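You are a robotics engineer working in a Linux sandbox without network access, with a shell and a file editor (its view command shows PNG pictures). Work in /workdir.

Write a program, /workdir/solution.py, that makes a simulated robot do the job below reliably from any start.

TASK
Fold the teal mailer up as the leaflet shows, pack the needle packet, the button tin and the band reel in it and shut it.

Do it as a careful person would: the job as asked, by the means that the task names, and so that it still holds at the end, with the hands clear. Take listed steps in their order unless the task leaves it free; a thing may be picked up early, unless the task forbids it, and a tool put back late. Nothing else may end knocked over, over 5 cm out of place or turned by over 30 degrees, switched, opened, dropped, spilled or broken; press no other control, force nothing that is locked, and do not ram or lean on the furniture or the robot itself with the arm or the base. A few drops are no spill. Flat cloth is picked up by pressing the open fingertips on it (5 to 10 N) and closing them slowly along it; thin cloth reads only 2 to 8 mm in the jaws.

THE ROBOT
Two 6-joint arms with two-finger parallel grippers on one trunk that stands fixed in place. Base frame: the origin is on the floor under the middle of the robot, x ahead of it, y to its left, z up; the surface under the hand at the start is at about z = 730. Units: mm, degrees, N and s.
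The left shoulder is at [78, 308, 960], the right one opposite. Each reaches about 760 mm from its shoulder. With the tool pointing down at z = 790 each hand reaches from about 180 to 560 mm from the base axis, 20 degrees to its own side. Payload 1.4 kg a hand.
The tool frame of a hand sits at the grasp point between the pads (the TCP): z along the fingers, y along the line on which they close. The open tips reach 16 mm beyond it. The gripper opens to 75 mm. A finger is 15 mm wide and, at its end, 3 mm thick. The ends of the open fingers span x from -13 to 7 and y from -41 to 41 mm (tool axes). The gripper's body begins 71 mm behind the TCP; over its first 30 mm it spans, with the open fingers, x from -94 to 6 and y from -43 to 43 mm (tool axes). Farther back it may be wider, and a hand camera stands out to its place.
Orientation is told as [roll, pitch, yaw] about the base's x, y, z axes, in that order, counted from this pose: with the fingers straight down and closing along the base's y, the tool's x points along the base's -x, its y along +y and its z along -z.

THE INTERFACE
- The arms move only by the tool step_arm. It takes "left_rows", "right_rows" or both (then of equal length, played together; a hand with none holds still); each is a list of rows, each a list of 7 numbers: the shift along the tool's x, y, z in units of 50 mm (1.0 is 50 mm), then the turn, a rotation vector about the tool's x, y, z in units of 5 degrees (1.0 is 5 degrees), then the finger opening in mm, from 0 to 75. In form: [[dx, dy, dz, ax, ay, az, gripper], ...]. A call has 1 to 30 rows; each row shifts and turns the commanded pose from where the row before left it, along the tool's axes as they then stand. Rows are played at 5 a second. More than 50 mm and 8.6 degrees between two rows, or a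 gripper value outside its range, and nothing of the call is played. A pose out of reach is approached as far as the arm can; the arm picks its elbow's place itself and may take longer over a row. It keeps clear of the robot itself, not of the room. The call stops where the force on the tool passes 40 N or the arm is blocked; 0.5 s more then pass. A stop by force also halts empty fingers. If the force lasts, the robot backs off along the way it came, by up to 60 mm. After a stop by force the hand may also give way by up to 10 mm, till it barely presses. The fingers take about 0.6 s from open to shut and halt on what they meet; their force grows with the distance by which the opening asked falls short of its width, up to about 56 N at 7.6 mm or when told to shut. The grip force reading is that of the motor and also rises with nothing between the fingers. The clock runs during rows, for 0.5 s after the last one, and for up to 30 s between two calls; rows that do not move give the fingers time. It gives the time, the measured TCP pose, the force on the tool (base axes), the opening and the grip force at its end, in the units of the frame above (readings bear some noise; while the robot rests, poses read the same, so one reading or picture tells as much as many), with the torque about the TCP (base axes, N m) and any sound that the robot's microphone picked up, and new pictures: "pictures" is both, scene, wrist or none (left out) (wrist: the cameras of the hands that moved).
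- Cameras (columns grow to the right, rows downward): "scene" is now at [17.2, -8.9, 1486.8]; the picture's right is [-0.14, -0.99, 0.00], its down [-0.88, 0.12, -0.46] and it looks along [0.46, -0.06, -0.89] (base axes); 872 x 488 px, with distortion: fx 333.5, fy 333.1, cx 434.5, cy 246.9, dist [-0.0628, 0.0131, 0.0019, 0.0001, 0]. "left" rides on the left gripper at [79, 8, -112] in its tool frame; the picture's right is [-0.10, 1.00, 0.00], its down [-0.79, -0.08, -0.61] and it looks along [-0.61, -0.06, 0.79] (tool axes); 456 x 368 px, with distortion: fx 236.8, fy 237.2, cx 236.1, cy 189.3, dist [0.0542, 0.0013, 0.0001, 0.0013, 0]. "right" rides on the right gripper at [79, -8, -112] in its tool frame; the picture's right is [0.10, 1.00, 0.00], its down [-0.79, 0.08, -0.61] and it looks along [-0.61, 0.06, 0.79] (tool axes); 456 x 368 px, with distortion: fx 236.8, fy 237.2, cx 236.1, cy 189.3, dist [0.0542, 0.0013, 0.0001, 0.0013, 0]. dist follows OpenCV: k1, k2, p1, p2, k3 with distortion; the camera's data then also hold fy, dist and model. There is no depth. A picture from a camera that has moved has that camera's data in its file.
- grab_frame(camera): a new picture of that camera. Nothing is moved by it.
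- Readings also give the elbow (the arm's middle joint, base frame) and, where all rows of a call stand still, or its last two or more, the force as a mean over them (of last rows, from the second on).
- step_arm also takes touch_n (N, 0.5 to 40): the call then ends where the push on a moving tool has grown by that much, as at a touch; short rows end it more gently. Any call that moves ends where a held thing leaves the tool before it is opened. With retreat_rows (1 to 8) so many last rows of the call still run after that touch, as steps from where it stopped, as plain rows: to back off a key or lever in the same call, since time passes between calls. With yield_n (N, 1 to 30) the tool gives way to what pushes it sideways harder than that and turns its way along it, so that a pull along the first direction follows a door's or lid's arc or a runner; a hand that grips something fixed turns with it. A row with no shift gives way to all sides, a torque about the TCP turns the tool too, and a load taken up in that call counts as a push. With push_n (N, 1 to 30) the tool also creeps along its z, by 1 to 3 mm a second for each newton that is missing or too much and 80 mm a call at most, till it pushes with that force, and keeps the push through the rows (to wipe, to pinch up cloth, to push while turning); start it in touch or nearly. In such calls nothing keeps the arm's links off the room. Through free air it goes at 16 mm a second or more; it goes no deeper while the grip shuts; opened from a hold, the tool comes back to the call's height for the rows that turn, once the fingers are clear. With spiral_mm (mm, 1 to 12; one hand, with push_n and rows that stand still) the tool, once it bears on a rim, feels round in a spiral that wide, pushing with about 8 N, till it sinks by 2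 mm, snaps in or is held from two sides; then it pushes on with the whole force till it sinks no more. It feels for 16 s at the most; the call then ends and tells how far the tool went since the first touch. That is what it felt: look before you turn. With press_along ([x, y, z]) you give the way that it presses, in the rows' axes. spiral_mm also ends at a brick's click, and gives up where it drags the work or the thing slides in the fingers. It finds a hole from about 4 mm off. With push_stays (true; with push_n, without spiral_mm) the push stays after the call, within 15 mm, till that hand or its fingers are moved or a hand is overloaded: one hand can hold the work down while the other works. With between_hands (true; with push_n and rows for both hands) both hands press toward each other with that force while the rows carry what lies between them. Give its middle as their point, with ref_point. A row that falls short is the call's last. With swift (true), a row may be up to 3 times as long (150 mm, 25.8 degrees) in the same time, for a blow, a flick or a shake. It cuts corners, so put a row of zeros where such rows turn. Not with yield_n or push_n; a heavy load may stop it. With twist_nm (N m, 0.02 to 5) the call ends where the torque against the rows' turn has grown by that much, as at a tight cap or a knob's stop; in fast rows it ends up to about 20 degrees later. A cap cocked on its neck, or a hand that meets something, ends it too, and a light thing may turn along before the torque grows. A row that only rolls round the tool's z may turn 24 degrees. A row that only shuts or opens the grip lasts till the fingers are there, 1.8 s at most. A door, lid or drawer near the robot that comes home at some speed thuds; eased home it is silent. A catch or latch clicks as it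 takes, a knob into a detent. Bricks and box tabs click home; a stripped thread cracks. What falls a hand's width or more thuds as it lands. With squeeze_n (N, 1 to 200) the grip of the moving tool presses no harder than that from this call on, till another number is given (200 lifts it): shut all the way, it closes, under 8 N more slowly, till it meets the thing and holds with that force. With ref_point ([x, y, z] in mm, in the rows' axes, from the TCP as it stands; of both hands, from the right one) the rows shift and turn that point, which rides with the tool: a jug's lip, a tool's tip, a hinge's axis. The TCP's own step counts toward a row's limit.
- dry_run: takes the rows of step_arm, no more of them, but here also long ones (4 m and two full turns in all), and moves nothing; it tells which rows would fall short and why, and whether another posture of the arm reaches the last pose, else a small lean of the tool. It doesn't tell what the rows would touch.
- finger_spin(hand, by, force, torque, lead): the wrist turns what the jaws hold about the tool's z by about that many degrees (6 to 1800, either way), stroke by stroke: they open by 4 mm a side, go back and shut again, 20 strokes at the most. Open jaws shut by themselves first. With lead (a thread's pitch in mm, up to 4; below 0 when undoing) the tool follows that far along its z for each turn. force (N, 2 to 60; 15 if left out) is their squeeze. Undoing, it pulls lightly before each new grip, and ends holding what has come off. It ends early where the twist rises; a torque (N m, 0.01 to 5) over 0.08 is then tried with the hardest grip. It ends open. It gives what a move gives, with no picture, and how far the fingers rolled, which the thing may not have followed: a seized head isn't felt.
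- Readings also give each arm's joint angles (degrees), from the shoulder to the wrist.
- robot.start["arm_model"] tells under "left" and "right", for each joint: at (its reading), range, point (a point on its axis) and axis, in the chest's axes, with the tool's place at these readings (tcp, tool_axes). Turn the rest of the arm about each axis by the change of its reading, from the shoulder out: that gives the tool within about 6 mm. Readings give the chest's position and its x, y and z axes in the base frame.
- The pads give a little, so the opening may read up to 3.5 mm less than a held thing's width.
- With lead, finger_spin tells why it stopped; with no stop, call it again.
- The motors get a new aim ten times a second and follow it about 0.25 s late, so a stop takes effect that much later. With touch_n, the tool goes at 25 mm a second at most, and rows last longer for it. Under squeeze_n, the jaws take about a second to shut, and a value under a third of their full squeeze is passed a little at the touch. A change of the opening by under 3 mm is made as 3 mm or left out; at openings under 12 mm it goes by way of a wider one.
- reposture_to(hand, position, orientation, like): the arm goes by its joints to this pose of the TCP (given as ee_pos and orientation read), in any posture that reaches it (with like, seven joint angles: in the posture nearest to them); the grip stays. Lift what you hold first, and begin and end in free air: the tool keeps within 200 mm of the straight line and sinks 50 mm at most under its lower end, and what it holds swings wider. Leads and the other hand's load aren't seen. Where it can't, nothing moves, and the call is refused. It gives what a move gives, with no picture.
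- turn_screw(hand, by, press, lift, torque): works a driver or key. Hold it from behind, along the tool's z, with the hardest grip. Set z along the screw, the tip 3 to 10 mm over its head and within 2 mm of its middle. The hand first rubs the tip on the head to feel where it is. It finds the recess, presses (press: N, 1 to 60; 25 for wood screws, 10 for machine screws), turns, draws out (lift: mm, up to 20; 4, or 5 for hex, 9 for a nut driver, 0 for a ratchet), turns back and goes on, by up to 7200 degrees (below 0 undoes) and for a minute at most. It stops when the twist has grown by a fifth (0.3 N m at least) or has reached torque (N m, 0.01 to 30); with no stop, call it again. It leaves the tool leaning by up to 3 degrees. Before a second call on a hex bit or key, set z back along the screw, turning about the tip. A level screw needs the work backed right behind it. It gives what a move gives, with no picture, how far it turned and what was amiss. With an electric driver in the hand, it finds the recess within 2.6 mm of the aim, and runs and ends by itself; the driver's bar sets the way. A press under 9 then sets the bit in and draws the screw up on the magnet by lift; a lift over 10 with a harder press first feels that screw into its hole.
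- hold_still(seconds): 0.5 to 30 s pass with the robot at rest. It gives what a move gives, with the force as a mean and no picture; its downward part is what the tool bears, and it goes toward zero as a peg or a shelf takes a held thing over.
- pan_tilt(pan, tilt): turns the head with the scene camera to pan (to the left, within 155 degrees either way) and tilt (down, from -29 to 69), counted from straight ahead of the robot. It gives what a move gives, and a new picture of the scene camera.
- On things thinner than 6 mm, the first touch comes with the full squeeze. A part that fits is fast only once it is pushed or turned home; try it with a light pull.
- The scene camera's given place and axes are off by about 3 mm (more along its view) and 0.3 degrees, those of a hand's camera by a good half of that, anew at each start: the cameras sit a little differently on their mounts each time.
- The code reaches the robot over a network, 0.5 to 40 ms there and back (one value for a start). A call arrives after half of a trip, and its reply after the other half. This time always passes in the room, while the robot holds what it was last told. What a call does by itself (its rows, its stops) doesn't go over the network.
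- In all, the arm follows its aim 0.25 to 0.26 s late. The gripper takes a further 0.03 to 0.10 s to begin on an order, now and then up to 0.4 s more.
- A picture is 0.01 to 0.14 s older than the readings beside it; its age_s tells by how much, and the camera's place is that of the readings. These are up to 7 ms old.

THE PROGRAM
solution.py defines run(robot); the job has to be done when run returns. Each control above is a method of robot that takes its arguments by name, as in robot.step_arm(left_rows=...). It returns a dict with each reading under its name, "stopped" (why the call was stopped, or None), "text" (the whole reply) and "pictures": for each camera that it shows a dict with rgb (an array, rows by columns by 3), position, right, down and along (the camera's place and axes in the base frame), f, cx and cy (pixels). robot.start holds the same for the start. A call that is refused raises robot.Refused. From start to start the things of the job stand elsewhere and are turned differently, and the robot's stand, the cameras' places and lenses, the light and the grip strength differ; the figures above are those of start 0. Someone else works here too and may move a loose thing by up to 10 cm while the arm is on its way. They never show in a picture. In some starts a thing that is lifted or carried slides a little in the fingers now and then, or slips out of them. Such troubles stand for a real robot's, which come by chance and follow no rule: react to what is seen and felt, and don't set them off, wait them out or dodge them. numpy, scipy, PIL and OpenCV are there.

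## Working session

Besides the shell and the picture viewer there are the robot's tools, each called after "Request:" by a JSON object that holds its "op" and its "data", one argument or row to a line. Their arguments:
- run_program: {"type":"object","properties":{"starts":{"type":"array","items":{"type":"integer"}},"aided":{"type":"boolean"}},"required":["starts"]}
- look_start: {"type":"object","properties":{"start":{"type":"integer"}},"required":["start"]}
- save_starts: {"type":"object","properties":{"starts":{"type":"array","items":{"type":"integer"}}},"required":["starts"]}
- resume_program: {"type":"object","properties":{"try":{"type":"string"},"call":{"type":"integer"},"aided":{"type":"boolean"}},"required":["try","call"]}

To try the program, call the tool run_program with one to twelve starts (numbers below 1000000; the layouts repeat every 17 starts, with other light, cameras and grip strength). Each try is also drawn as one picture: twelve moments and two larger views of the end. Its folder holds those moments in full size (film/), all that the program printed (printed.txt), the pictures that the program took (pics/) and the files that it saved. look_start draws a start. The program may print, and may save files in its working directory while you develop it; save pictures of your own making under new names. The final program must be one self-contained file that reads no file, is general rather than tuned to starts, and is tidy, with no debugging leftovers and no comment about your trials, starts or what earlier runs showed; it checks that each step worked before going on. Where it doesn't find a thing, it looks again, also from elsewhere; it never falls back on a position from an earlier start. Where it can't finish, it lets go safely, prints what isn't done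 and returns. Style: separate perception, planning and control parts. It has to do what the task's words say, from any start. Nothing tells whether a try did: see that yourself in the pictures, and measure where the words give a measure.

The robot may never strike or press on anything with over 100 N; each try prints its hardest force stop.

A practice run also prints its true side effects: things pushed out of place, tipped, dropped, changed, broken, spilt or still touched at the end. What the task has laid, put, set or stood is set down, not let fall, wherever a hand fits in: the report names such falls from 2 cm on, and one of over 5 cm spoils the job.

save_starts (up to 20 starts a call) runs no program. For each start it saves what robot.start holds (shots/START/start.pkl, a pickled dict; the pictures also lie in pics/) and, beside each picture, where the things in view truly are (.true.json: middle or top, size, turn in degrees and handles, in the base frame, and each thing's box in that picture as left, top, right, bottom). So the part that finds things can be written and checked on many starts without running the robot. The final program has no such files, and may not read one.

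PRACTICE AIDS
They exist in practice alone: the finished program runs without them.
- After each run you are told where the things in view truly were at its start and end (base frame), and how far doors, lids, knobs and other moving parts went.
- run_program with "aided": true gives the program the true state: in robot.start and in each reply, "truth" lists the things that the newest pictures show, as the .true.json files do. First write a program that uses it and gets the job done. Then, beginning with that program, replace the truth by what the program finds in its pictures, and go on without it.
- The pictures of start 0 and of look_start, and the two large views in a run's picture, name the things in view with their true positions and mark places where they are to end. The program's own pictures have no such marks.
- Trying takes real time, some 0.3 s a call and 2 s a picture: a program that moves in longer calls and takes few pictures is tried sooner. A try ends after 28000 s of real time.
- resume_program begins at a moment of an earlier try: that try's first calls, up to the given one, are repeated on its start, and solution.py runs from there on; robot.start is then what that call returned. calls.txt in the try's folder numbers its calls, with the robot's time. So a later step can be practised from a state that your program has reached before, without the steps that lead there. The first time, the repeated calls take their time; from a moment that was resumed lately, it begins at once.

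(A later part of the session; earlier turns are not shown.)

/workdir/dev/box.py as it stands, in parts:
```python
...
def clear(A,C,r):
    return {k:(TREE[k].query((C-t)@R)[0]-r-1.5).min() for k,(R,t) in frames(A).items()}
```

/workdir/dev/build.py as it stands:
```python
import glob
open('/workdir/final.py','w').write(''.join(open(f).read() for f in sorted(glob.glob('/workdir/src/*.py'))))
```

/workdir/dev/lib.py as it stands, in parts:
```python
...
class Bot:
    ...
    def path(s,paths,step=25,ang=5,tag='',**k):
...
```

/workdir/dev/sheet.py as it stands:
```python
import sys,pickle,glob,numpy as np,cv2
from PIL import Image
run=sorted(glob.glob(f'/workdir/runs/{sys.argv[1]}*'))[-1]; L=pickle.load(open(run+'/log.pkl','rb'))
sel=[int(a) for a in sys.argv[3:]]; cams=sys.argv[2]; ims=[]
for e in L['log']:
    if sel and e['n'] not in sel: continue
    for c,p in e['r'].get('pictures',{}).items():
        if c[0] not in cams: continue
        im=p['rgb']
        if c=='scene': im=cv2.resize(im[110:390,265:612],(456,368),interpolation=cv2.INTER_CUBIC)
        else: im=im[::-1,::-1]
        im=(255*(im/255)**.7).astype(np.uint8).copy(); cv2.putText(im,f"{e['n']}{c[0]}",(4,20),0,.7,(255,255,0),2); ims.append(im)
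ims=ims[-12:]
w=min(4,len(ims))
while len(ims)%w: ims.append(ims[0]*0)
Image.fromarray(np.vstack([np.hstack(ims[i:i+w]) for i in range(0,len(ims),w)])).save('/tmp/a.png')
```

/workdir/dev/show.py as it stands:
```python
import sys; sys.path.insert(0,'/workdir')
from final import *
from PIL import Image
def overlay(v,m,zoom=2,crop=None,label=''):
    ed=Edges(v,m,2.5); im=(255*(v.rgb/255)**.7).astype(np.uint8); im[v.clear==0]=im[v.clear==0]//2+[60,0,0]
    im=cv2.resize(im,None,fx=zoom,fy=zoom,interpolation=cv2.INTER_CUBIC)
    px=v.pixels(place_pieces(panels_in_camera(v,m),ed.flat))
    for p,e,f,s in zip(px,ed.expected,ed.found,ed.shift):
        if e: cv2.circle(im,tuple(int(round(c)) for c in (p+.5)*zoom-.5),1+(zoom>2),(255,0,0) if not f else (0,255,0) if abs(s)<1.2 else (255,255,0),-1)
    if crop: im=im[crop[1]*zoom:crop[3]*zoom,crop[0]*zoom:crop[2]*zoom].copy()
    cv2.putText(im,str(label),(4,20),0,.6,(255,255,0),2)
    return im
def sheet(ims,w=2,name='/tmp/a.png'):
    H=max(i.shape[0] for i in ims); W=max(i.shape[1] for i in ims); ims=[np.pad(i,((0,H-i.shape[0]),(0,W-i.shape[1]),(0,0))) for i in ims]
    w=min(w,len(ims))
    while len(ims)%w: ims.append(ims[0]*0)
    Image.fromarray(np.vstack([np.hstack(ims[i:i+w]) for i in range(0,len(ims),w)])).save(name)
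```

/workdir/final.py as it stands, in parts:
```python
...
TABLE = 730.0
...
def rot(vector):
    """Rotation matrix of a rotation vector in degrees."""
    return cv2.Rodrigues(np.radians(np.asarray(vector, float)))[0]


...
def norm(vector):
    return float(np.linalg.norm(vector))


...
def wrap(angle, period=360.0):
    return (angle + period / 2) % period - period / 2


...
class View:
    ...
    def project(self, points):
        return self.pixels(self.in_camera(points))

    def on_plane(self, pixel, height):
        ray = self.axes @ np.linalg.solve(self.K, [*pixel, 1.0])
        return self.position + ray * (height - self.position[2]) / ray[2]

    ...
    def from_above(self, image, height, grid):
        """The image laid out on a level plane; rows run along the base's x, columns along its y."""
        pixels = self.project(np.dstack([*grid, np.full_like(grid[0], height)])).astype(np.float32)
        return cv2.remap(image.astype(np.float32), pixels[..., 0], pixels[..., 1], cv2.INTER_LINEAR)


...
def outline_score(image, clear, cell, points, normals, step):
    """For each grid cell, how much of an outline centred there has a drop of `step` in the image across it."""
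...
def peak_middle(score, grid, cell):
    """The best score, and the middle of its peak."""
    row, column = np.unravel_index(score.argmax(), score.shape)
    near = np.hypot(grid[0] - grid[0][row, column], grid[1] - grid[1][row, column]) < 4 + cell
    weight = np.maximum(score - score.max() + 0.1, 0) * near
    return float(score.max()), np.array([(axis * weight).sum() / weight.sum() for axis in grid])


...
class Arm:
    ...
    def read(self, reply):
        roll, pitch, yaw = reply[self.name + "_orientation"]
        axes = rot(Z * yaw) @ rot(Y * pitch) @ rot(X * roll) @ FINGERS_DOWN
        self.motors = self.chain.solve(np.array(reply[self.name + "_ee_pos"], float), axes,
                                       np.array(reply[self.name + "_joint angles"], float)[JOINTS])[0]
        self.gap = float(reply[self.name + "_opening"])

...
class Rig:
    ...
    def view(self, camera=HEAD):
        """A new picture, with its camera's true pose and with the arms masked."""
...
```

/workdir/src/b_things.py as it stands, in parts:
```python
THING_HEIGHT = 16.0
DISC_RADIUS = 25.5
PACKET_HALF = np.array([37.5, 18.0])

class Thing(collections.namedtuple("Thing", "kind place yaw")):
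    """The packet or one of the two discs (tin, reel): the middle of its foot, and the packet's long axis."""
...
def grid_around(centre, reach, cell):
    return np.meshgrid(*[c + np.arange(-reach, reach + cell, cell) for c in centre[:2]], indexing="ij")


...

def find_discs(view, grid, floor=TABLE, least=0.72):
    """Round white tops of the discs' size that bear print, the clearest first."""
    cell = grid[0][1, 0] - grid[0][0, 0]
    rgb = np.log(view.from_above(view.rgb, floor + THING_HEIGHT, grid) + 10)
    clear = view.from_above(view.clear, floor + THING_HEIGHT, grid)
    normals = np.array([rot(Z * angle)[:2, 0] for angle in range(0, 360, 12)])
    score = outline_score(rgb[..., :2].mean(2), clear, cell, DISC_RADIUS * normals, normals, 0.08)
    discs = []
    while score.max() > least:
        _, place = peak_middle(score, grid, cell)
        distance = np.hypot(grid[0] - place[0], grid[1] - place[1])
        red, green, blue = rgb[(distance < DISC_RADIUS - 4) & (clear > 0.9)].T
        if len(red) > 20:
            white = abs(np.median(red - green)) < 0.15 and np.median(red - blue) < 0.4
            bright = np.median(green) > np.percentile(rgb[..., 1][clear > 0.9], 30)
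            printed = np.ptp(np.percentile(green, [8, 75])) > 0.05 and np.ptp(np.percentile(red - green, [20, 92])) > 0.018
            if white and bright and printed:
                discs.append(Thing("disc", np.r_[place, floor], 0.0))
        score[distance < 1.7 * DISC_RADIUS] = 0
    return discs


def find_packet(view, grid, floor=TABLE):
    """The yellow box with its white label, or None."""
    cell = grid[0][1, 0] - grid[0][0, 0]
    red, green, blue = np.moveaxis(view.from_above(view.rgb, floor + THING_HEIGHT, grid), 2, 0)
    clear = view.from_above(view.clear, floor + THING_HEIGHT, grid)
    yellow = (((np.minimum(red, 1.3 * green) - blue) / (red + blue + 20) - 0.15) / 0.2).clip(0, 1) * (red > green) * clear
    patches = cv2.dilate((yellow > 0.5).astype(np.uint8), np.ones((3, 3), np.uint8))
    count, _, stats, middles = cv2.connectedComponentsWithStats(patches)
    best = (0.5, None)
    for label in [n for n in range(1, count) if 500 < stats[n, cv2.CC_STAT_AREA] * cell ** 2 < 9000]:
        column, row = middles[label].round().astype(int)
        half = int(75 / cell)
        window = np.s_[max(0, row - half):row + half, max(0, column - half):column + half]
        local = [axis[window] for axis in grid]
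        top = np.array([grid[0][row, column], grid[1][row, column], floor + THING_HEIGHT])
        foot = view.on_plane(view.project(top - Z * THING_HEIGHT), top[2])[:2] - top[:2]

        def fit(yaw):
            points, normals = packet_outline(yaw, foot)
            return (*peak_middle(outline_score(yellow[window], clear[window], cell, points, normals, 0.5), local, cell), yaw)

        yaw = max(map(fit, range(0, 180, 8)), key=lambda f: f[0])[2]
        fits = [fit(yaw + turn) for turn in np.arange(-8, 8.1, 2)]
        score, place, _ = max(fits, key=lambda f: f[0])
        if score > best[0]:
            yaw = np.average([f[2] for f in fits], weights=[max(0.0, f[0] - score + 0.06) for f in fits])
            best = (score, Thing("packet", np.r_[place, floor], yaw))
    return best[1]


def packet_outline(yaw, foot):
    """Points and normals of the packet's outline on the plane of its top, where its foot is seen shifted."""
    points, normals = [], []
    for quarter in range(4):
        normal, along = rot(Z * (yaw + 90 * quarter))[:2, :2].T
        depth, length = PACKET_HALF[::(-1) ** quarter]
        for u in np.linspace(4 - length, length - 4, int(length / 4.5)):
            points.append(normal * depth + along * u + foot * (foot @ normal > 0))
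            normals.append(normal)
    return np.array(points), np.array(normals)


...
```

View /tmp/a.png

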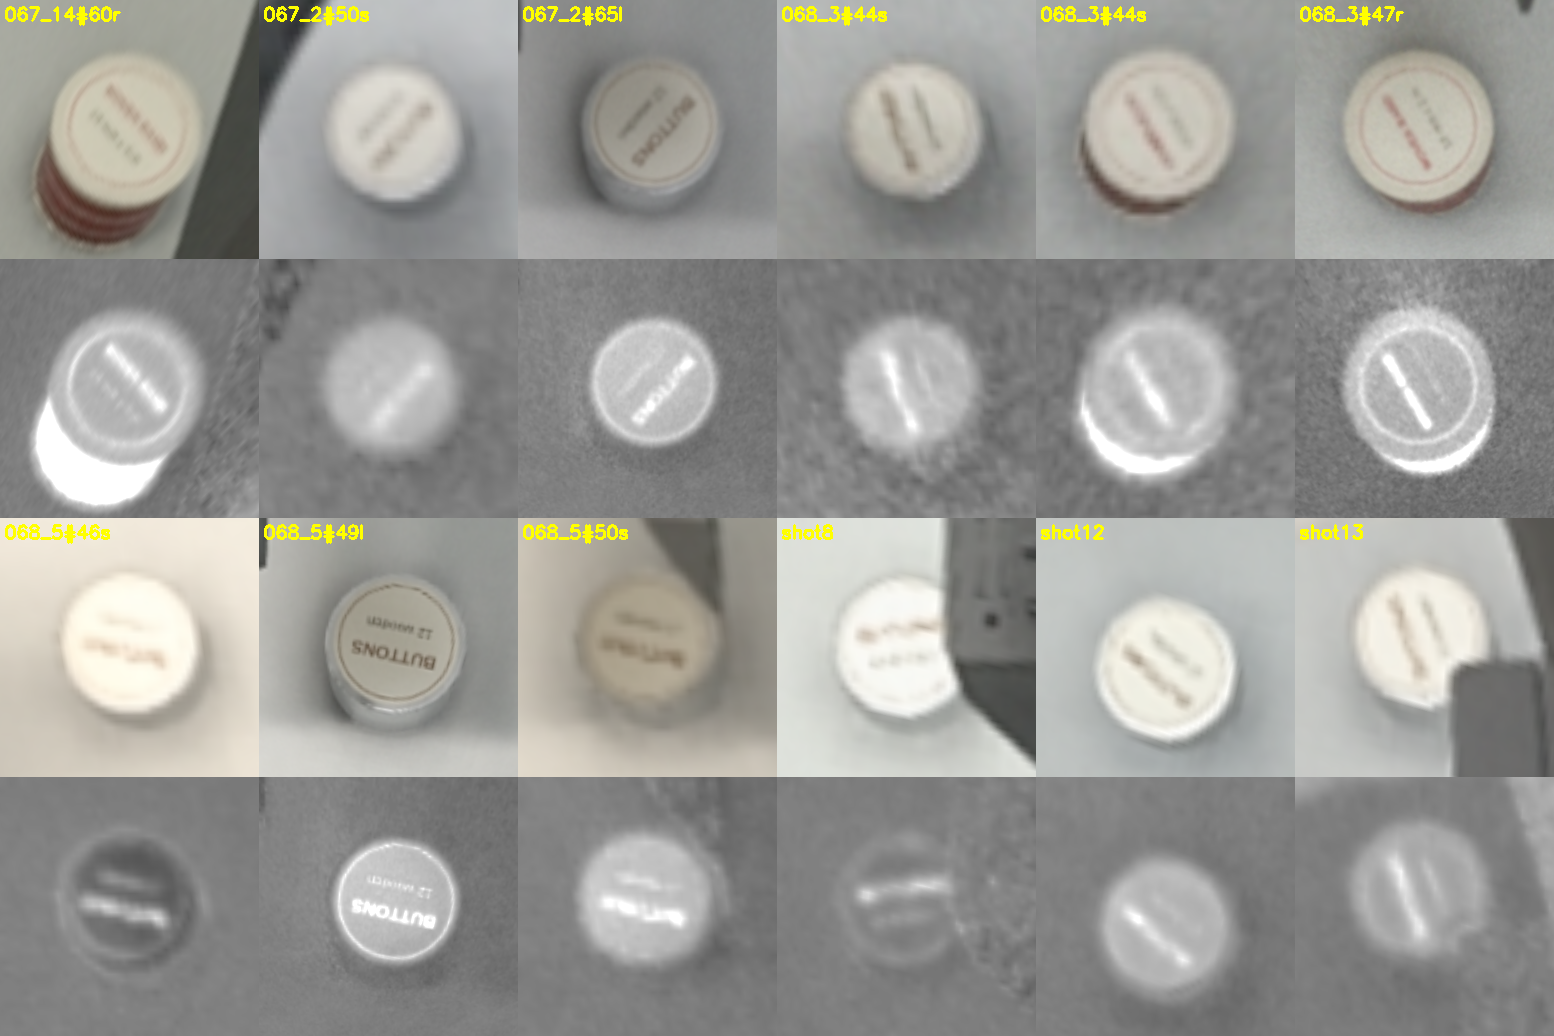

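```bash
cd /workdir; cat > /tmp/r4.py <<'E'
import sys,pickle; sys.path.insert(0,'/workdir/dev')
from show import *
np.set_printoptions(precision=2,suppress=True,linewidth=200)
D=pickle.load(open('/tmp/discs.pkl','rb'))
normals = np.array([rot(Z * angle)[:2, 0] for angle in range(0, 360, 12)])
R={}
for name,v,T,seek in D:
    v.rgb=v.rgb.astype(np.float32)
    cell=1.25 if name[-1] in 'lr' else 2.
    if name[-1] in 'lr' and not seek: continue
    if name.startswith('shot') and int(name[4:]) in (1,3,8,11,13): continue
    g=np.meshgrid(np.arange(170.,730,cell),np.arange(-580.,520,cell),indexing='ij')
    rgb=np.log(v.from_above(v.rgb,746,g)+10); clear=v.from_above(v.clear,746,g)
    if cell<2: rgb=cv2.GaussianBlur(rgb,(0,0),.8)
    B=outline_score(rgb[...,:2].mean(2),clear,cell,25.5*normals,normals,.08)
    C=outline_score(rgb[...,0]-rgb[...,2],clear,cell,22.5*normals,normals,.04)
    C2=outline_score(rgb[...,0]-rgb[...,2],clear,cell,26*normals,normals,.04)
    for sn,s in dict(B=B,C=C,mx=np.maximum(B,C),mix=np.maximum(B,C)+.3*np.minimum(B,C)).items():
        s=s.copy(); r=R.setdefault(sn,{})
        for k in('button tin','band reel'):
            if k not in T: continue
            d=np.hypot(g[0]-T[k][0][0],g[1]-T[k][0][1])
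            if (d<30).any() and clear[d<30].mean()>.8:
                sc,p=peak_middle(s*(d<16),g,cell); r.setdefault(k,[]).append((round(sc,2),name,round(norm(p-T[k][0][:2]),1)))
            s[d<40]=0
        sc,p=peak_middle(s,g,cell); r.setdefault('false',[]).append((-round(sc,2),name,tuple(p.round().astype(int).tolist())))
for sn,r in R.items():
    for k,l in r.items():
        print(sn,k,sorted(l)[:6])
        if k!='false': print('    err',sorted([x for x in l if not x[1].startswith('shot')],key=lambda x:-x[2])[:4], 'wrist',[x[2] for x in l if x[1][-1] in 'lr'])
E
time python3 /tmp/r4.py
```

```text
B button tin [(0.29, '068_5#50s', 8.0), (0.4, '068_5#63s', 6.5), (0.71, '068_9#627s', 1.2), (0.73, '068_9#658s', 0.9), (0.78, '067_2#93s', 3.0), (0.87, '067_2#50s', 2.4)]
    err [(0.29, '068_5#50s', 8.0), (0.4, '068_5#63s', 6.5), (0.98, '067_0#276s', 5.1), (0.98, '067_0#115s', 4.7)] wrist [1.6, 1.8, 2.3, 3.6, 1.3]
B band reel [(0.72, '067_14#60r', 2.3), (0.87, '068_3#497s', 4.7), (0.9, '068_3#115s', 5.3), (0.93, '068_3#528s', 4.9), (0.99, 'shot12', 9.5), (0.99, 'shot16', 2.9)]
    err [(0.9, '068_3#115s', 5.3), (0.93, '068_3#528s', 4.9), (0.87, '068_3#497s', 4.7), (1.0, '068_3#70s', 4.4)] wrist [1.3, 2.3, 2.8, 3.3, 2.6]
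B false [(-0.81, 'shot4', (580, 3)), (-0.74, '067_0#115s', (656, 317)), (-0.74, 'shot15', (543, 403)), (-0.74, 'shot2', (524, -388)), (-0.74, 'shot6', (299, -257)), (-0.74, 'shot9', (577, -68))]
C button tin [(0.19, 'shot5', 14.0), (0.21, '068_5#46s', 11.6), (0.23, '068_5#59s', 11.4), (0.73, '067_1#151s', 4.6), (0.73, 'shot16', 0.3), (0.77, '068_5#63s', 3.1)]
    err [(0.21, '068_5#46s', 11.6), (0.23, '068_5#59s', 11.4), (0.79, '067_1#97s', 5.1), (0.73, '067_1#151s', 4.6)] wrist [3.0, 0.5, 3.1, 4.3, 0.7]
C band reel [(0.37, 'shot12', 2.9), (0.53, 'shot15', 14.4), (0.56, '067_14#60r', 15.3), (0.57, '067_0#69s', 5.7), (0.57, '068_3#508s', 4.5), (0.59, '067_0#68s', 5.2)]
    err [(0.56, '067_14#60r', 15.3), (0.65, '067_0#48s', 15.1), (0.65, '068_3#489s', 15.1), (0.65, '068_3#493s', 15.1)] wrist [1.0, 15.3, 2.8, 3.4, 3.3]
C false [(-1.0, 'shot12', (328, 33)), (-0.98, '067_0#46s', (502, 485)), (-0.98, '067_0#48s', (502, 485)), (-0.98, 'shot0', (505, 492)), (-0.97, 'shot9', (315, 36)), (-0.95, 'shot14', (377, 130))]
mx button tin [(0.77, '068_5#63s', 3.1), (0.79, '068_5#50s', 2.8), (0.79, '068_9#627s', 1.4), (0.8, '067_2#93s', 2.4), (0.8, '068_9#658s', 1.6), (0.88, 'shot5', 1.0)]
    err [(1.0, '068_5#62l', 4.2), (0.98, '067_0#68s', 4.0), (0.98, '067_0#115s', 4.0), (0.98, '067_0#276s', 4.0)] wrist [2.9, 0.8, 3.1, 4.2, 0.5]
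mx band reel [(0.72, '067_14#60r', 2.3), (0.87, '068_3#497s', 4.7), (0.9, '068_3#115s', 5.3), (0.93, '068_3#528s', 4.9), (0.99, 'shot12', 9.5), (0.99, 'shot16', 2.9)]
    err [(0.9, '068_3#115s', 5.3), (0.93, '068_3#528s', 4.9), (0.87, '068_3#497s', 4.7), (1.0, '068_3#70s', 4.4)] wrist [1.3, 2.3, 2.8, 3.3, 2.6]
mx false [(-1.0, 'shot12', (328, 33)), (-0.98, '067_0#46s', (502, 485)), (-0.98, '067_0#48s', (502, 485)), (-0.98, 'shot0', (505, 492)), (-0.97, 'shot9', (315, 36)), (-0.95, 'shot14', (377, 130))]
mix button tin [(0.64, 'shot5', 0.4), (0.72, '068_5#46s', 1.0), (0.73, '068_5#59s', 1.0), (0.76, '068_5#50s', 3.4), (0.76, '068_5#63s', 3.0), (0.99, '068_9#627s', 0.7)]
    err [(1.24, '067_0#276s', 5.0), (1.24, '067_0#115s', 4.3), (1.24, '067_0#46s', 4.1), (1.23, '067_0#48s', 4.1)] wrist [2.2, 1.3, 2.7, 3.9, 0.6]
mix band reel [(0.85, '067_14#60r', 2.4), (0.95, '068_3#115s', 5.1), (0.95, 'shot12', 8.2), (1.01, '068_3#497s', 5.1), (1.03, '068_3#528s', 4.8), (1.12, 'shot6', 3.2)]
    err [(0.95, '068_3#115s', 5.1), (1.01, '068_3#497s', 5.1), (1.03, '068_3#528s', 4.8), (1.17, '068_3#508s', 4.6)] wrist [0.9, 2.4, 2.9, 3.4, 3.4]
mix false [(-0.92, 'shot12', (327, 33)), (-0.89, 'shot4', (580, 2)), (-0.88, '067_0#48s', (502, 484)), (-0.87, '067_0#46s', (502, 485)), (-0.87, '067_2#89s', (209, 111)), (-0.86, '068_9#368s', (463, -123))]
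real	0m14.560s
user	0m22.413s
sys	0m1.743s
```

```bash
cd /workdir; python3 - <<'E'
p='src/b_things.py'; s=open(p).read()
old=s[s.index('def find_discs'):s.index('def find_packet')]
new='''def colours_from_above(view, grid):
    """On the plane of the things' tops: the log colours relative to the bare table's, and what is in sight."""
    rgb, clear, teal = (view.from_above(image, TABLE + THING_HEIGHT, grid) for image in (view.rgb, view.clear, view.teal))
    rgb, bare = np.log(rgb + 10), (clear > 0.9) & (teal < 0.2)
    if bare.any():
        bare &= rgb[..., 1] >= np.percentile(rgb[bare, 1], 50)
        rgb -= np.median(rgb[bare], 0)
    return rgb, clear


def find_discs(view, grid):
    """Round tops of the discs' size that bear a printed label, the clearest first.

    In good light a top is brighter than the table; in the shade its label is still more yellow.
    """
    cell = grid[0][1, 0] - grid[0][0, 0]
    rgb, clear = colours_from_above(view, grid)
    normals = np.array([rot(Z * angle)[:2, 0] for angle in range(0, 360, 12)])
    score = np.maximum(outline_score(rgb[..., :2].mean(2), clear, cell, DISC_RADIUS * normals, normals, 0.08),
                       outline_score(rgb[..., 0] - rgb[..., 2], clear, cell, LABEL_RADIUS * normals, normals, 0.04) - 0.05)
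    discs = []
    while score.max() > 0.7:
        _, place = peak_middle(score, grid, cell)
        distance = np.hypot(grid[0] - place[0], grid[1] - place[1])
        red, green, blue = rgb[(distance < LABEL_RADIUS - 2) & (clear > 0.9)].T
        is_disc = (len(red) > 20 and np.percentile(red - green, 5) > -0.1 and np.median(red - green) < 0.1
                   and np.median(red - blue) < 0.27 and np.percentile(green, 20) > -0.9
                   and np.ptp(np.percentile(green, [8, 75])) > 0.05 and np.ptp(np.percentile(red - green, [20, 92])) > 0.018)
        discs += [Thing("disc", np.r_[place, TABLE], 0.0)] * bool(is_disc)
        score[distance < (1.7 * DISC_RADIUS if is_disc else 12)] = 0
    return discs


'''
s=s.replace(old,new).replace("DISC_RADIUS = 25.5\n","DISC_RADIUS, LABEL_RADIUS = 25.5, 22.5\n")
open(p,'w').write(s)
E
python3 dev/build.py
cat > dev/t6.py <<'E'
import sys,pickle; sys.path.insert(0,'/workdir/dev')
from show import *
np.set_printoptions(precision=1,suppress=True,linewidth=200)
D=pickle.load(open('/tmp/discs.pkl','rb')); N=0; E={'s':[],'w':[]}
for name,v,T,seek in D:
    v.rgb=v.rgb.astype(np.float32); v.teal=v.teal.astype(np.float32)
    g=np.meshgrid(np.arange(150.0, 760, 2), np.arange(-620.0, 520, 2), indexing="ij")
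    gs=[g]
    if seek: 
        k=min(T,key=lambda k:norm(T[k][0]-v.position) if name[-1]!='s' else -T[k][0][1]); gs=[grid_around(T[k][0],85,1.25 if name[-1]!='s' else 2.)]
    for g in gs:
        P=find_packet(v,g); found=find_discs(v,g)+[P]*(P is not None); clear=v.from_above(v.clear,746,g)
        for k,t in T.items():
            d=np.hypot(g[0]-t[0][0],g[1]-t[0][1]); hit=[f for f in found if norm(f.place[:2]-t[0][:2])<14 and (f.kind=='packet')==(k[0]=='n')]
            found=[f for f in found if not any(f is h for h in hit)]
            if hit: N+=1; E['w' if name[-1] in 'lr' else 's'].append((round(norm(hit[0].place[:2]-t[0][:2]),1),name,k[-3:]))
            elif (d<30).sum()*(g[0][1,0]-g[0][0,0])**2>2700 and clear[d<30].mean()>.85 and t[0][2]<739.5: print('MISS',name,k,t[0],round(clear[d<30].mean(),2))
        for f in found: print('FALSE',name,f.kind,f.place)
print(N,[sorted(e)[-5:] for e in E.values()])
E
time python3 dev/t6.py
```

```text
MISS 067_2#47s needle packet [ 525. -409.  738.] 1.0
MISS 067_2#50s needle packet [ 525. -409.  738.] 1.0
MISS 067_2#54s needle packet [ 525. -409.  738.] 1.0
MISS 067_2#58s needle packet [ 525. -409.  738.] 1.0
MISS 067_2#82s needle packet [ 525. -409.  738.] 1.0
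MISS 067_2#85s needle packet [ 525. -409.  738.] 1.0
MISS 067_2#89s needle packet [ 525. -409.  738.] 1.0
MISS 067_2#93s needle packet [ 525. -409.  738.] 1.0
FALSE 067_1#97s disc [208.1 -45.4 730. ]
FALSE 068_3#70s disc [210.5 212.  730. ]
MISS 068_3#230l needle packet [ 554. -309.  738.] 1.0
MISS 068_3#414r button tin [416. 369. 738.] 1.0
MISS 068_3#507l band reel [ 313. -317.  738.] 0.89
MISS 068_9#391l needle packet [ 507. -400.  738.] 1.0
FALSE 068_9#391l disc [ 494.7 -418.6  730. ]
MISS shot1 band reel [ 370. -304.  738.] 1.0
MISS shot2 needle packet [ 525. -409.  738.] 1.0
MISS shot3 needle packet [ 554. -309.  738.] 1.0
MISS shot3 button tin [416. 369. 738.] 1.0
MISS shot3 band reel [ 426. -190.  738.] 1.0
MISS shot4 needle packet [ 533. -307.  738.] 1.0
MISS shot9 needle packet [ 507. -400.  738.] 1.0
MISS shot11 needle packet [ 610. -362.  738.] 1.0
MISS shot11 button tin [549. 304. 738.] 1.0
MISS shot13 needle packet [ 558. -371.  738.] 1.0
MISS shot15 needle packet [ 361. -102.  738.] 1.0
MISS shot16 needle packet [ 546. -286.  738.] 1.0
228 [[(7.4, 'shot12', 'tin'), (7.7, 'shot14', 'eel'), (8.1, 'shot1', 'tin'), (9.5, 'shot12', 'eel'), (11.0, 'shot1', 'ket')], [(5.4, '067_1#23l', 'ket'), (5.5, '068_9#649l', 'eel'), (5.6, '068_9#618l', 'eel'), (6.2, '068_5#23l', 'ket'), (6.7, '067_1#161l', 'ket')]]
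real	0m28.373s
user	0m31.376s
sys	0m6.213s
```

```bash
cd /workdir; cat > /tmp/r5.py <<'E'
import sys,pickle; sys.path.insert(0,'/workdir/dev')
from show import *
D=pickle.load(open('/tmp/discs.pkl','rb'))
ims=[]; ims2=[]
for name,v,T,seek in D:
    for nm,p in [('067_2#47s',(525,-409)),('067_2#93s',(525,-409)),('067_1#97s',(208,-45)),('068_3#70s',(210,212)),('shot2',(525,-409)),('shot4',(533,-307)),('shot9',(507,-400)),('shot13',(558,-371)),('shot16',(546,-286)),('shot11',(610,-362))]:
        if nm!=name: continue
        g=grid_around(p,70,.5); rgb=v.from_above(v.rgb.astype(np.float32),746,g)
        im=(255*(rgb/255)**.7).astype(np.uint8)[::-1,::-1].copy(); cv2.putText(im,nm,(4,20),0,.6,(255,255,0),2); ims.append(im)
        print(nm,rgb[140,140],np.median(rgb.reshape(-1,3),0))
sheet(ims,5)
E
python3 /tmp/r5.py
```

```text
067_2#47s [173.1914  171.10352 159.71191] [138.32031 141.78125 141.07227]
067_2#93s [172.45215 170.39844 159.18262] [138.28223 141.72803 140.8711 ]
067_1#97s [90.05188  82.908936 61.400513] [74.43518  92.711975 71.88873 ]
068_3#70s [78.79297  75.11432  60.256805] [63.015503 79.13086  69.82349 ]
shot2 [38.876343 38.05603  40.707275] [43.571045 44.77664  46.40869 ]
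shot4 [176.53516 178.54102 175.20117] [116.87329 123.02307 128.27014]
shot9 [28.988342 28.019958 26.303146] [46.20996  45.825684 43.39557 ]
shot11 [102.40799 103.96307  97.24988] [133.33618 139.4148  136.16797]
shot13 [54.333923 53.25946  48.246246] [74.60535 72.79077 64.67676]
shot16 [37.06909  39.688232 41.60498 ] [49.378967 51.9812   54.34143 ]
```

View /tmp/a.png

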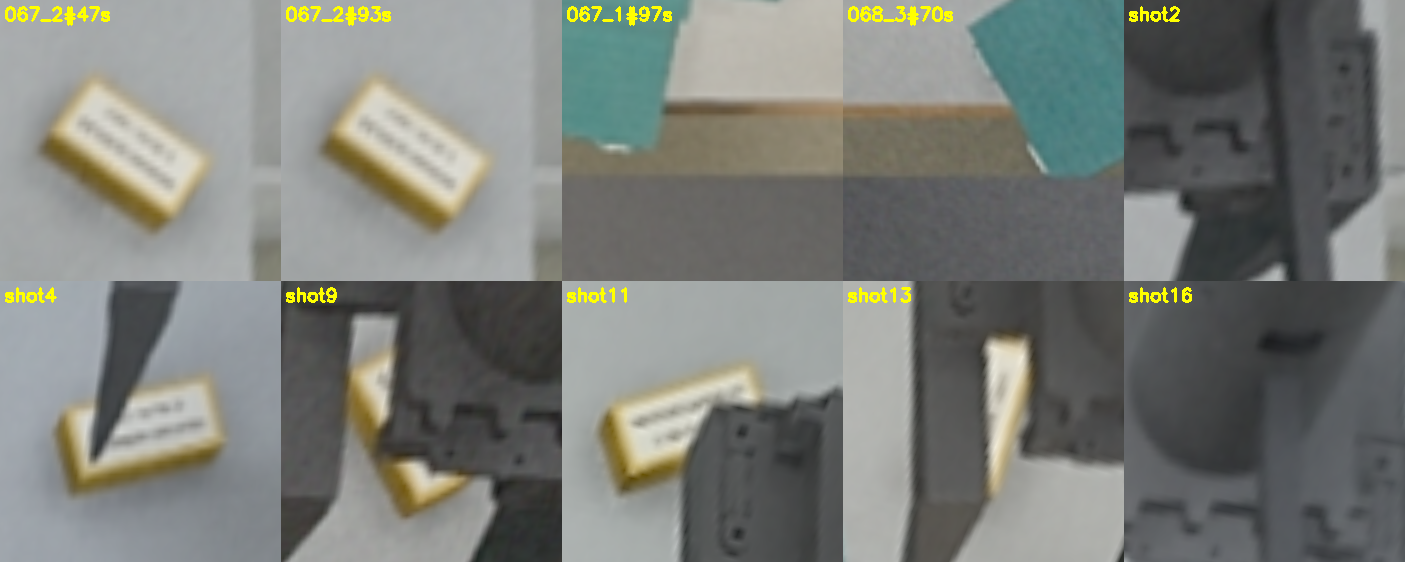

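```bash
cd /workdir; python3 - <<'E'
p='src/b_things.py'; s=open(p).read()
old=s[s.index('def colours_from_above'):s.index('def packet_outline')]
new='''def colours_from_above(view, grid):
    """On the plane of the things' tops: log colours relative to the table's, what is in sight, and what of it is not teal."""
    rgb, clear, teal = (view.from_above(image, TABLE + THING_HEIGHT, grid) for image in (view.rgb, view.clear, view.teal))
    rgb, bare = np.log(rgb + 10), (clear > 0.9) & (teal < 0.2)
    if bare.any():
        rgb -= np.median(rgb[bare & (rgb[..., 1] >= np.median(rgb[bare, 1]))], 0)
    return rgb, clear, bare.astype(np.float32)


def find_discs(view, grid):
    """Round tops of the discs' size that bear a printed label, the clearest first.

    In good light a top is brighter than the table; in the shade its label is still more yellow.
    """
    cell = grid[0][1, 0] - grid[0][0, 0]
    rgb, clear, bare = colours_from_above(view, grid)
    normals = np.array([rot(Z * angle)[:2, 0] for angle in range(0, 360, 12)])
    score = np.maximum(outline_score(rgb[..., :2].mean(2), clear, cell, DISC_RADIUS * normals, normals, 0.08),
                       outline_score(rgb[..., 0] - rgb[..., 2], bare, cell, LABEL_RADIUS * normals, normals, 0.04) - 0.05)
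    discs = []
    while score.max() > 0.7:
        _, place = peak_middle(score, grid, cell)
        distance = np.hypot(grid[0] - place[0], grid[1] - place[1])
        red, green, blue = rgb[(distance < LABEL_RADIUS - 2) & (clear > 0.9)].T
        is_disc = (len(red) > 20 and np.percentile(red - green, 5) > -0.1 and np.median(red - green) < 0.1
                   and np.percentile(red - blue, 85) < 0.3 and np.percentile(green, 20) > -0.9
                   and np.ptp(np.percentile(green, [8, 75])) > 0.05 and np.ptp(np.percentile(red - green, [20, 92])) > 0.018)
        if is_disc:
            discs.append(Thing("disc", np.r_[place, TABLE], 0.0))
        score[distance < (1.7 * DISC_RADIUS if is_disc else 12)] = 0
    return discs


def find_packet(view, grid):
    """The yellow box with its white label, or None."""
    cell = grid[0][1, 0] - grid[0][0, 0]
    rgb, clear, _ = colours_from_above(view, grid)
    yellow = (np.minimum(rgb[..., 0], rgb[..., 1] + 0.2) - rgb[..., 2]).clip(0, 0.45) * (clear > 0.9)
    patches = cv2.dilate((yellow > 0.35).astype(np.uint8), np.ones((3, 3), np.uint8))
    count, _, stats, middles = cv2.connectedComponentsWithStats(patches)
    best = (0.6, None)
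    for label in [n for n in range(1, count) if 400 < stats[n, cv2.CC_STAT_AREA] * cell ** 2 < 9000]:
        column, row = middles[label].round().astype(int)
        half = int(85 / cell)
        window = np.s_[max(0, row - half):row + half, max(0, column - half):column + half]
        local = [axis[window] for axis in grid]
        top = np.array([grid[0][row, column], grid[1][row, column], TABLE + THING_HEIGHT])
        foot = view.on_plane(view.project(top - Z * THING_HEIGHT), top[2])[:2] - top[:2]

        def fit(yaw):
            points, normals = packet_outline(yaw, foot)
            return (*peak_middle(outline_score(yellow[window], clear[window], cell, points, normals, 0.18), local, cell), yaw)

        yaw = max(map(fit, range(0, 180, 8)), key=lambda f: f[0])[2]
        fits = [fit(yaw + turn) for turn in np.arange(-8, 8.1, 2)]
        score, place, _ = max(fits, key=lambda f: f[0])
        middle = np.hypot(grid[0] - place[0], grid[1] - place[1]) < 11
        if score > best[0] and np.median(yellow[middle]) < 0.25 and np.median(rgb[middle, 0] - rgb[middle, 1]) > -0.1:
            yaw = np.average([f[2] for f in fits], weights=[max(0.0, f[0] - score + 0.06) for f in fits])
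            best = (score, Thing("packet", np.r_[place, TABLE], yaw))
    return best[1]


'''
s=s.replace(old,new)
open(p,'w').write(s)
p='dev/t6.py'; s=open(p).read()
s=s.replace("if hit: N+=1;","if hit and k[0]=='n': YW.append((round(abs(wrap(hit[0].yaw-t[1],180)),1),name))\n            if hit: N+=1;").replace("N=0;","N=0; YW=[];").replace("elif (d<30)","elif name[:4]!='shot' and (d<30)")+"print(sorted(YW)[-6:]); print([e for e in E['w'] if e[2]=='ket'])\n"
open(p,'w').write(s)
E
python3 dev/build.py; time python3 dev/t6.py
```

```text
MISS 068_3#230l needle packet [ 554. -309.  738.] 1.0
MISS 068_3#414r button tin [416. 369. 738.] 1.0
MISS 068_3#507l band reel [ 313. -317.  738.] 0.89
MISS 068_5#63s button tin [417. 273. 738.] 0.91
MISS 068_9#391l needle packet [ 507. -400.  738.] 1.0
FALSE 068_9#391l disc [ 494.7 -418.6  730. ]
266 [[(7.4, 'shot12', 'tin'), (7.7, 'shot14', 'eel'), (8.1, 'shot1', 'tin'), (9.5, 'shot12', 'eel'), (10.3, 'shot1', 'ket')], [(5.4, '068_9#603r', 'ket'), (5.5, '068_9#649l', 'eel'), (5.6, '068_9#618l', 'eel'), (5.9, '067_1#23l', 'ket'), (6.9, '067_1#161l', 'ket')]]
[(np.float64(0.9), 'shot14'), (np.float64(1.0), '068_3#322s'), (np.float64(1.0), '068_5#23l'), (np.float64(1.3), '067_1#69l'), (np.float64(1.3), 'shot7'), (np.float64(1.5), 'shot8')]
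[(0.6, '067_14#60r', 'ket'), (4.0, '067_2#61r', 'ket'), (4.0, '067_2#96r', 'ket'), (5.9, '067_1#23l', 'ket'), (4.1, '067_1#69l', 'ket'), (6.9, '067_1#161l', 'ket'), (1.5, '068_3#461r', 'ket'), (4.8, '068_5#23l', 'ket'), (5.4, '068_9#603r', 'ket')]
real	0m42.063s
user	0m43.252s
sys	0m6.989s
```

```bash
cd /workdir; python3 - <<'E'
p='src/b_things.py'; s=open(p).read()
s=s.replace('''    rgb, bare = np.log(rgb + 10), (clear > 0.9) & (teal < 0.2)
''','''    height = view.position[2] - TABLE
    clear *= (grid[0] - view.position[0]) ** 2 + (grid[1] - view.position[1]) ** 2 + height ** 2 < 6.5 * view.K[0, 0] * height
    rgb, bare = np.log(rgb + 10), (clear > 0.9) & (teal < 0.2)
''').replace(".clip(0, 0.45) * (clear > 0.9)",".clip(-0.15, 0.45) * (clear > 0.9)").replace("(yellow > 0.35)","(yellow > 0.25)")
open(p,'w').write(s)
p='dev/t6.py'; s=open(p).read()
s=s.replace(" and t[0][2]<739.5"," and (t[0][2]<739.5 or name[-1]=='s')")
open(p,'w').write(s)
E
python3 dev/build.py; time python3 dev/t6.py
```

```text
MISS 067_1#161l needle packet [ 551. -318.  738.] 1.0
FALSE 068_3#115s packet [211.4 361.9 730. ]
MISS 068_3#230l needle packet [ 554. -309.  738.] 1.0
MISS 068_3#414r button tin [416. 369. 738.] 1.0
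MISS 068_3#476l band reel [ 313. -317.  738.] 0.89
MISS 068_3#507l band reel [ 313. -317.  738.] 0.89
MISS 068_5#63s button tin [417. 273. 738.] 0.91
MISS 068_9#391l needle packet [ 507. -400.  738.] 1.0
MISS 068_9#618l band reel [ 295. -276.  738.] 1.0
MISS 068_9#649l band reel [ 295. -276.  738.] 1.0
264 [[(7.4, 'shot12', 'tin'), (7.7, 'shot14', 'eel'), (8.1, 'shot1', 'tin'), (9.5, 'shot12', 'eel'), (10.4, 'shot1', 'ket')], [(4.0, '067_2#96r', 'ket'), (4.2, '067_1#69l', 'ket'), (5.1, '067_1#161l', 'eel'), (5.4, '068_9#603r', 'ket'), (6.1, '067_1#23l', 'ket')]]
[(np.float64(1.0), 'shot11'), (np.float64(1.3), 'shot7'), (np.float64(1.4), '067_1#69l'), (np.float64(1.5), 'shot8'), (np.float64(2.2), 'shot15'), (np.float64(2.6), 'shot9')]
[(0.6, '067_14#60r', 'ket'), (3.9, '067_2#61r', 'ket'), (4.0, '067_2#96r', 'ket'), (6.1, '067_1#23l', 'ket'), (4.2, '067_1#69l', 'ket'), (1.4, '068_3#461r', 'ket'), (2.8, '068_5#23l', 'ket'), (5.4, '068_9#603r', 'ket')]
real	0m34.773s
user	0m37.675s
sys	0m6.462s
```

```bash
cd /workdir; python3 dev/rp.py 068_start3 326 348; python3 dev/rp.py 068_start9 471 492; python3 dev/sheet.py 068_start3 srl 348 349 350 442 443 444
```

```text
326 look:1214  scene
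327 get_under_flap:1574 l [-235.3   -5.1   79.6] e[-0.3  0.  -0.4] F[-0.1 -0.2  0.3] o0
328 get_under_flap:1575 l [-254.5   -4.2   44.6] e[ 0.5  0.9 -0.4] F[-0.4 -0.3  0.3] o0
329 get_under_flap:1576 r [ 78.6  56.4 152.1] e[ 0.8  2.  -5.7] F[ 0.6 -0.5  1.3] o2
330 get_under_flap:1577 l [-202.8   -4.5   15.4] e[ 0.2  0.5 -0.6] F[-0.1  0.1  0.2] o0
331 get_under_flap:1578 r [ 48.5  57.  138.9] e[ 0.6  2.6 -0.5] F[ -1.5   0.8 -11. ] o2 | l [-199.4   -6.    37.7] e[-1.  -0.9 -2.8] F[ 0.5  0.2 -0.4] o0
332 roll_flap:1611 l [-118.    -2.9   91.4] e[1.6 2.2 4.4] F[ 1.9  0.5 -1.3] o0
333 roll_flap:1613 l [-91.5  -6.3  87.6] e[ 4.5 -1.3  1.2] F[ 0.6 -0.3 -0.4] o0
334 roll_flap:1613 l [-74.3  -7.   84.9] e[ 5.3 -1.9  2.7] F[ 2.6  0.7 -4.8] o20
335 roll_flap:1613 l [-73.6  -5.7  66.4] e[-2.5 -0.6 -1.1] F[-0.3  1.7 -7.8] o28
336 roll_flap:1613 l [-74.3  -5.1  63.1] e[-7.5 -0.   2.4] F[-1.1  2.9 -9.9] o34
337 roll_flap:1613 l [-72.3  -4.5  43.5] e[-9.8  0.5 -5.2] F[-2.1 -0.  -3.1] o37
338 roll_flap:1613 l [-70.2  -3.9  32.5] e[-5.2  1.2 -1.4] F[-1.2  0.5 -2.5] o34
339 latch_flap:1623 l [-75.8  -5.1  13.6] e[ 0.7 -0.  -1.4] F[-0.2 -0.2  0.9] o35
340 latch_flap:1626 
341 after_stop:979 l [-91.4  -7.9  30.1] e[-1.4 -2.9 -7.9] F[-0.2 -1.3  2.8] o9
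342 latch_flap:1627 l [-90.8  -9.2  15.3] e[-0.8 -4.1 -6.6] F[-0.9 -2.  -3.4] o10
343 latch_flap:1628 l [-91.7 -10.1  14.2] e[-1.7 -5.1 -1.1] F[-0.   0.8 -0.2] o10
344 latch_flap:1633 l [-89.3 -35.2  93.5] e[ 0.2 -0.2 -1.5] F[-0.4 -0.8  1.7] o37
345 let_go_of_card:1270 r [ 46.2  50.  138.7] e[-1.7 -4.3 -0.7] F[ 1.2 -0.1  1. ] o2
346 let_go_of_card:1271 r [149.1  52.3 192. ] e[ 1.6 -2.  -4.9] F[ 0.8 -0.5  2.3] o42
347 stand_by:1483 l [-250.9  -25.2  133.1] e[-0.9 -0.1 -1.8] F[ 0.1 -0.   0.7] o75 | r [250.4 -27.7 135. ] e[ 0.4 -2.7  0. ] F[ 0.1 -0.1  2.1] o75
348 look:1214  scene
471 look:1214  scene
472 catch_flap:1592 r [167.   -5.2  57.6] e[ 0.9 -0.1 -1.8] F[ 0.1 -0.2  0.2] o75
473 catch_flap:1593 r [101.4 -18.3  30.2] e[  5.4 -13.3 -11.2] F[-4.  -0.5  6.1] o51
474 roll_flap:1613 r [77.8 -9.5 28.5] e[12.8 -4.5 -5.4] F[ 1.2  0.4 -0.1] o34
475 latch_flap:1623 r [76.4 -2.2 14.7] e[-0.1  2.9 -0.3] F[-0.2 -0.4 -0.3] o37
476 latch_flap:1626 r [86.  -7.7 32.6] e[-4.  -2.7 -5.3] F[ 1.  -0.8  2.8] o10
477 latch_flap:1627 r [85.7 -8.8 17.4] e[-4.3 -3.8 -4.6] F[ 1.1 -0.9 -4.9] o10
478 latch_flap:1628 r [86.3 -9.6 16. ] e[-3.7 -4.5 -1.4] F[1.1 0.2 1.6] o10
479 latch_flap:1626 r [ 88.4 -11.7  30.1] e[-1.7 -6.6 -7.9] F[ 0.9 -1.   3.6] o10
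480 latch_flap:1627 r [ 88.  -14.8  12.1] e[-2.1 -9.7 -9.9] F[ 1.5 -1.2 -2.4] o10
481 latch_flap:1628 r [ 88.7 -13.7   8.7] e[-1.3 -8.7 -3.3] F[0.8 1.1 0.9] o10
482 latch_flap:1626 r [ 88.8 -11.5  28.9] e[-1.3 -6.4 -9. ] F[ 0.7 -0.6  3.2] o10
483 latch_flap:1627 r [ 88.5 -16.5   9.9] e[ -1.6 -11.4 -12.1] F[ 1.3 -1.1 -2.7] o10
484 latch_flap:1628 r [ 89.3 -16.8   7. ] e[ -0.8 -11.7  -2.9] F[ 0.7  1.9 -0.3] o10
485 latch_flap:1626 r [88.9 -8.4 31.7] e[-1.1 -3.4 -6.3] F[ 0.8 -1.3  3.7] o10
486 latch_flap:1627 r [ 88.5 -12.   11.9] e[ -1.6  -6.9 -10.1] F[ 1.2 -2.1 -2. ] o10
487 latch_flap:1628 r [ 89.5 -12.1   9.5] e[-0.6 -7.  -2.3] F[0.7 0.3 1.2] o10
488 latch_flap:1633 r [ 87.9 -34.5  94.2] e[-1.6  0.5 -0.7] F[ 0.6 -1.2  2.1] o36
489 let_go_of_card:1270 l [-51.   52.5 131.3] e[-2.9 -2.8 -8.2] F[0.1 0.2 1.6] o2
490 let_go_of_card:1271 l [-148.    53.5  191.5] e[-0.4 -1.7 -5.5] F[-1.6 -0.9  3.1] o42
491 stand_by:1483 l [-252.8  -25.8  134.4] e[-2.8 -0.7 -0.6] F[ 0.4 -0.2  1.2] o75 | r [250.1 -23.7 136.3] e[0.1 1.4 1.3] F[ 0.2 -0.4  0.8] o75
492 look:1214  scene
```

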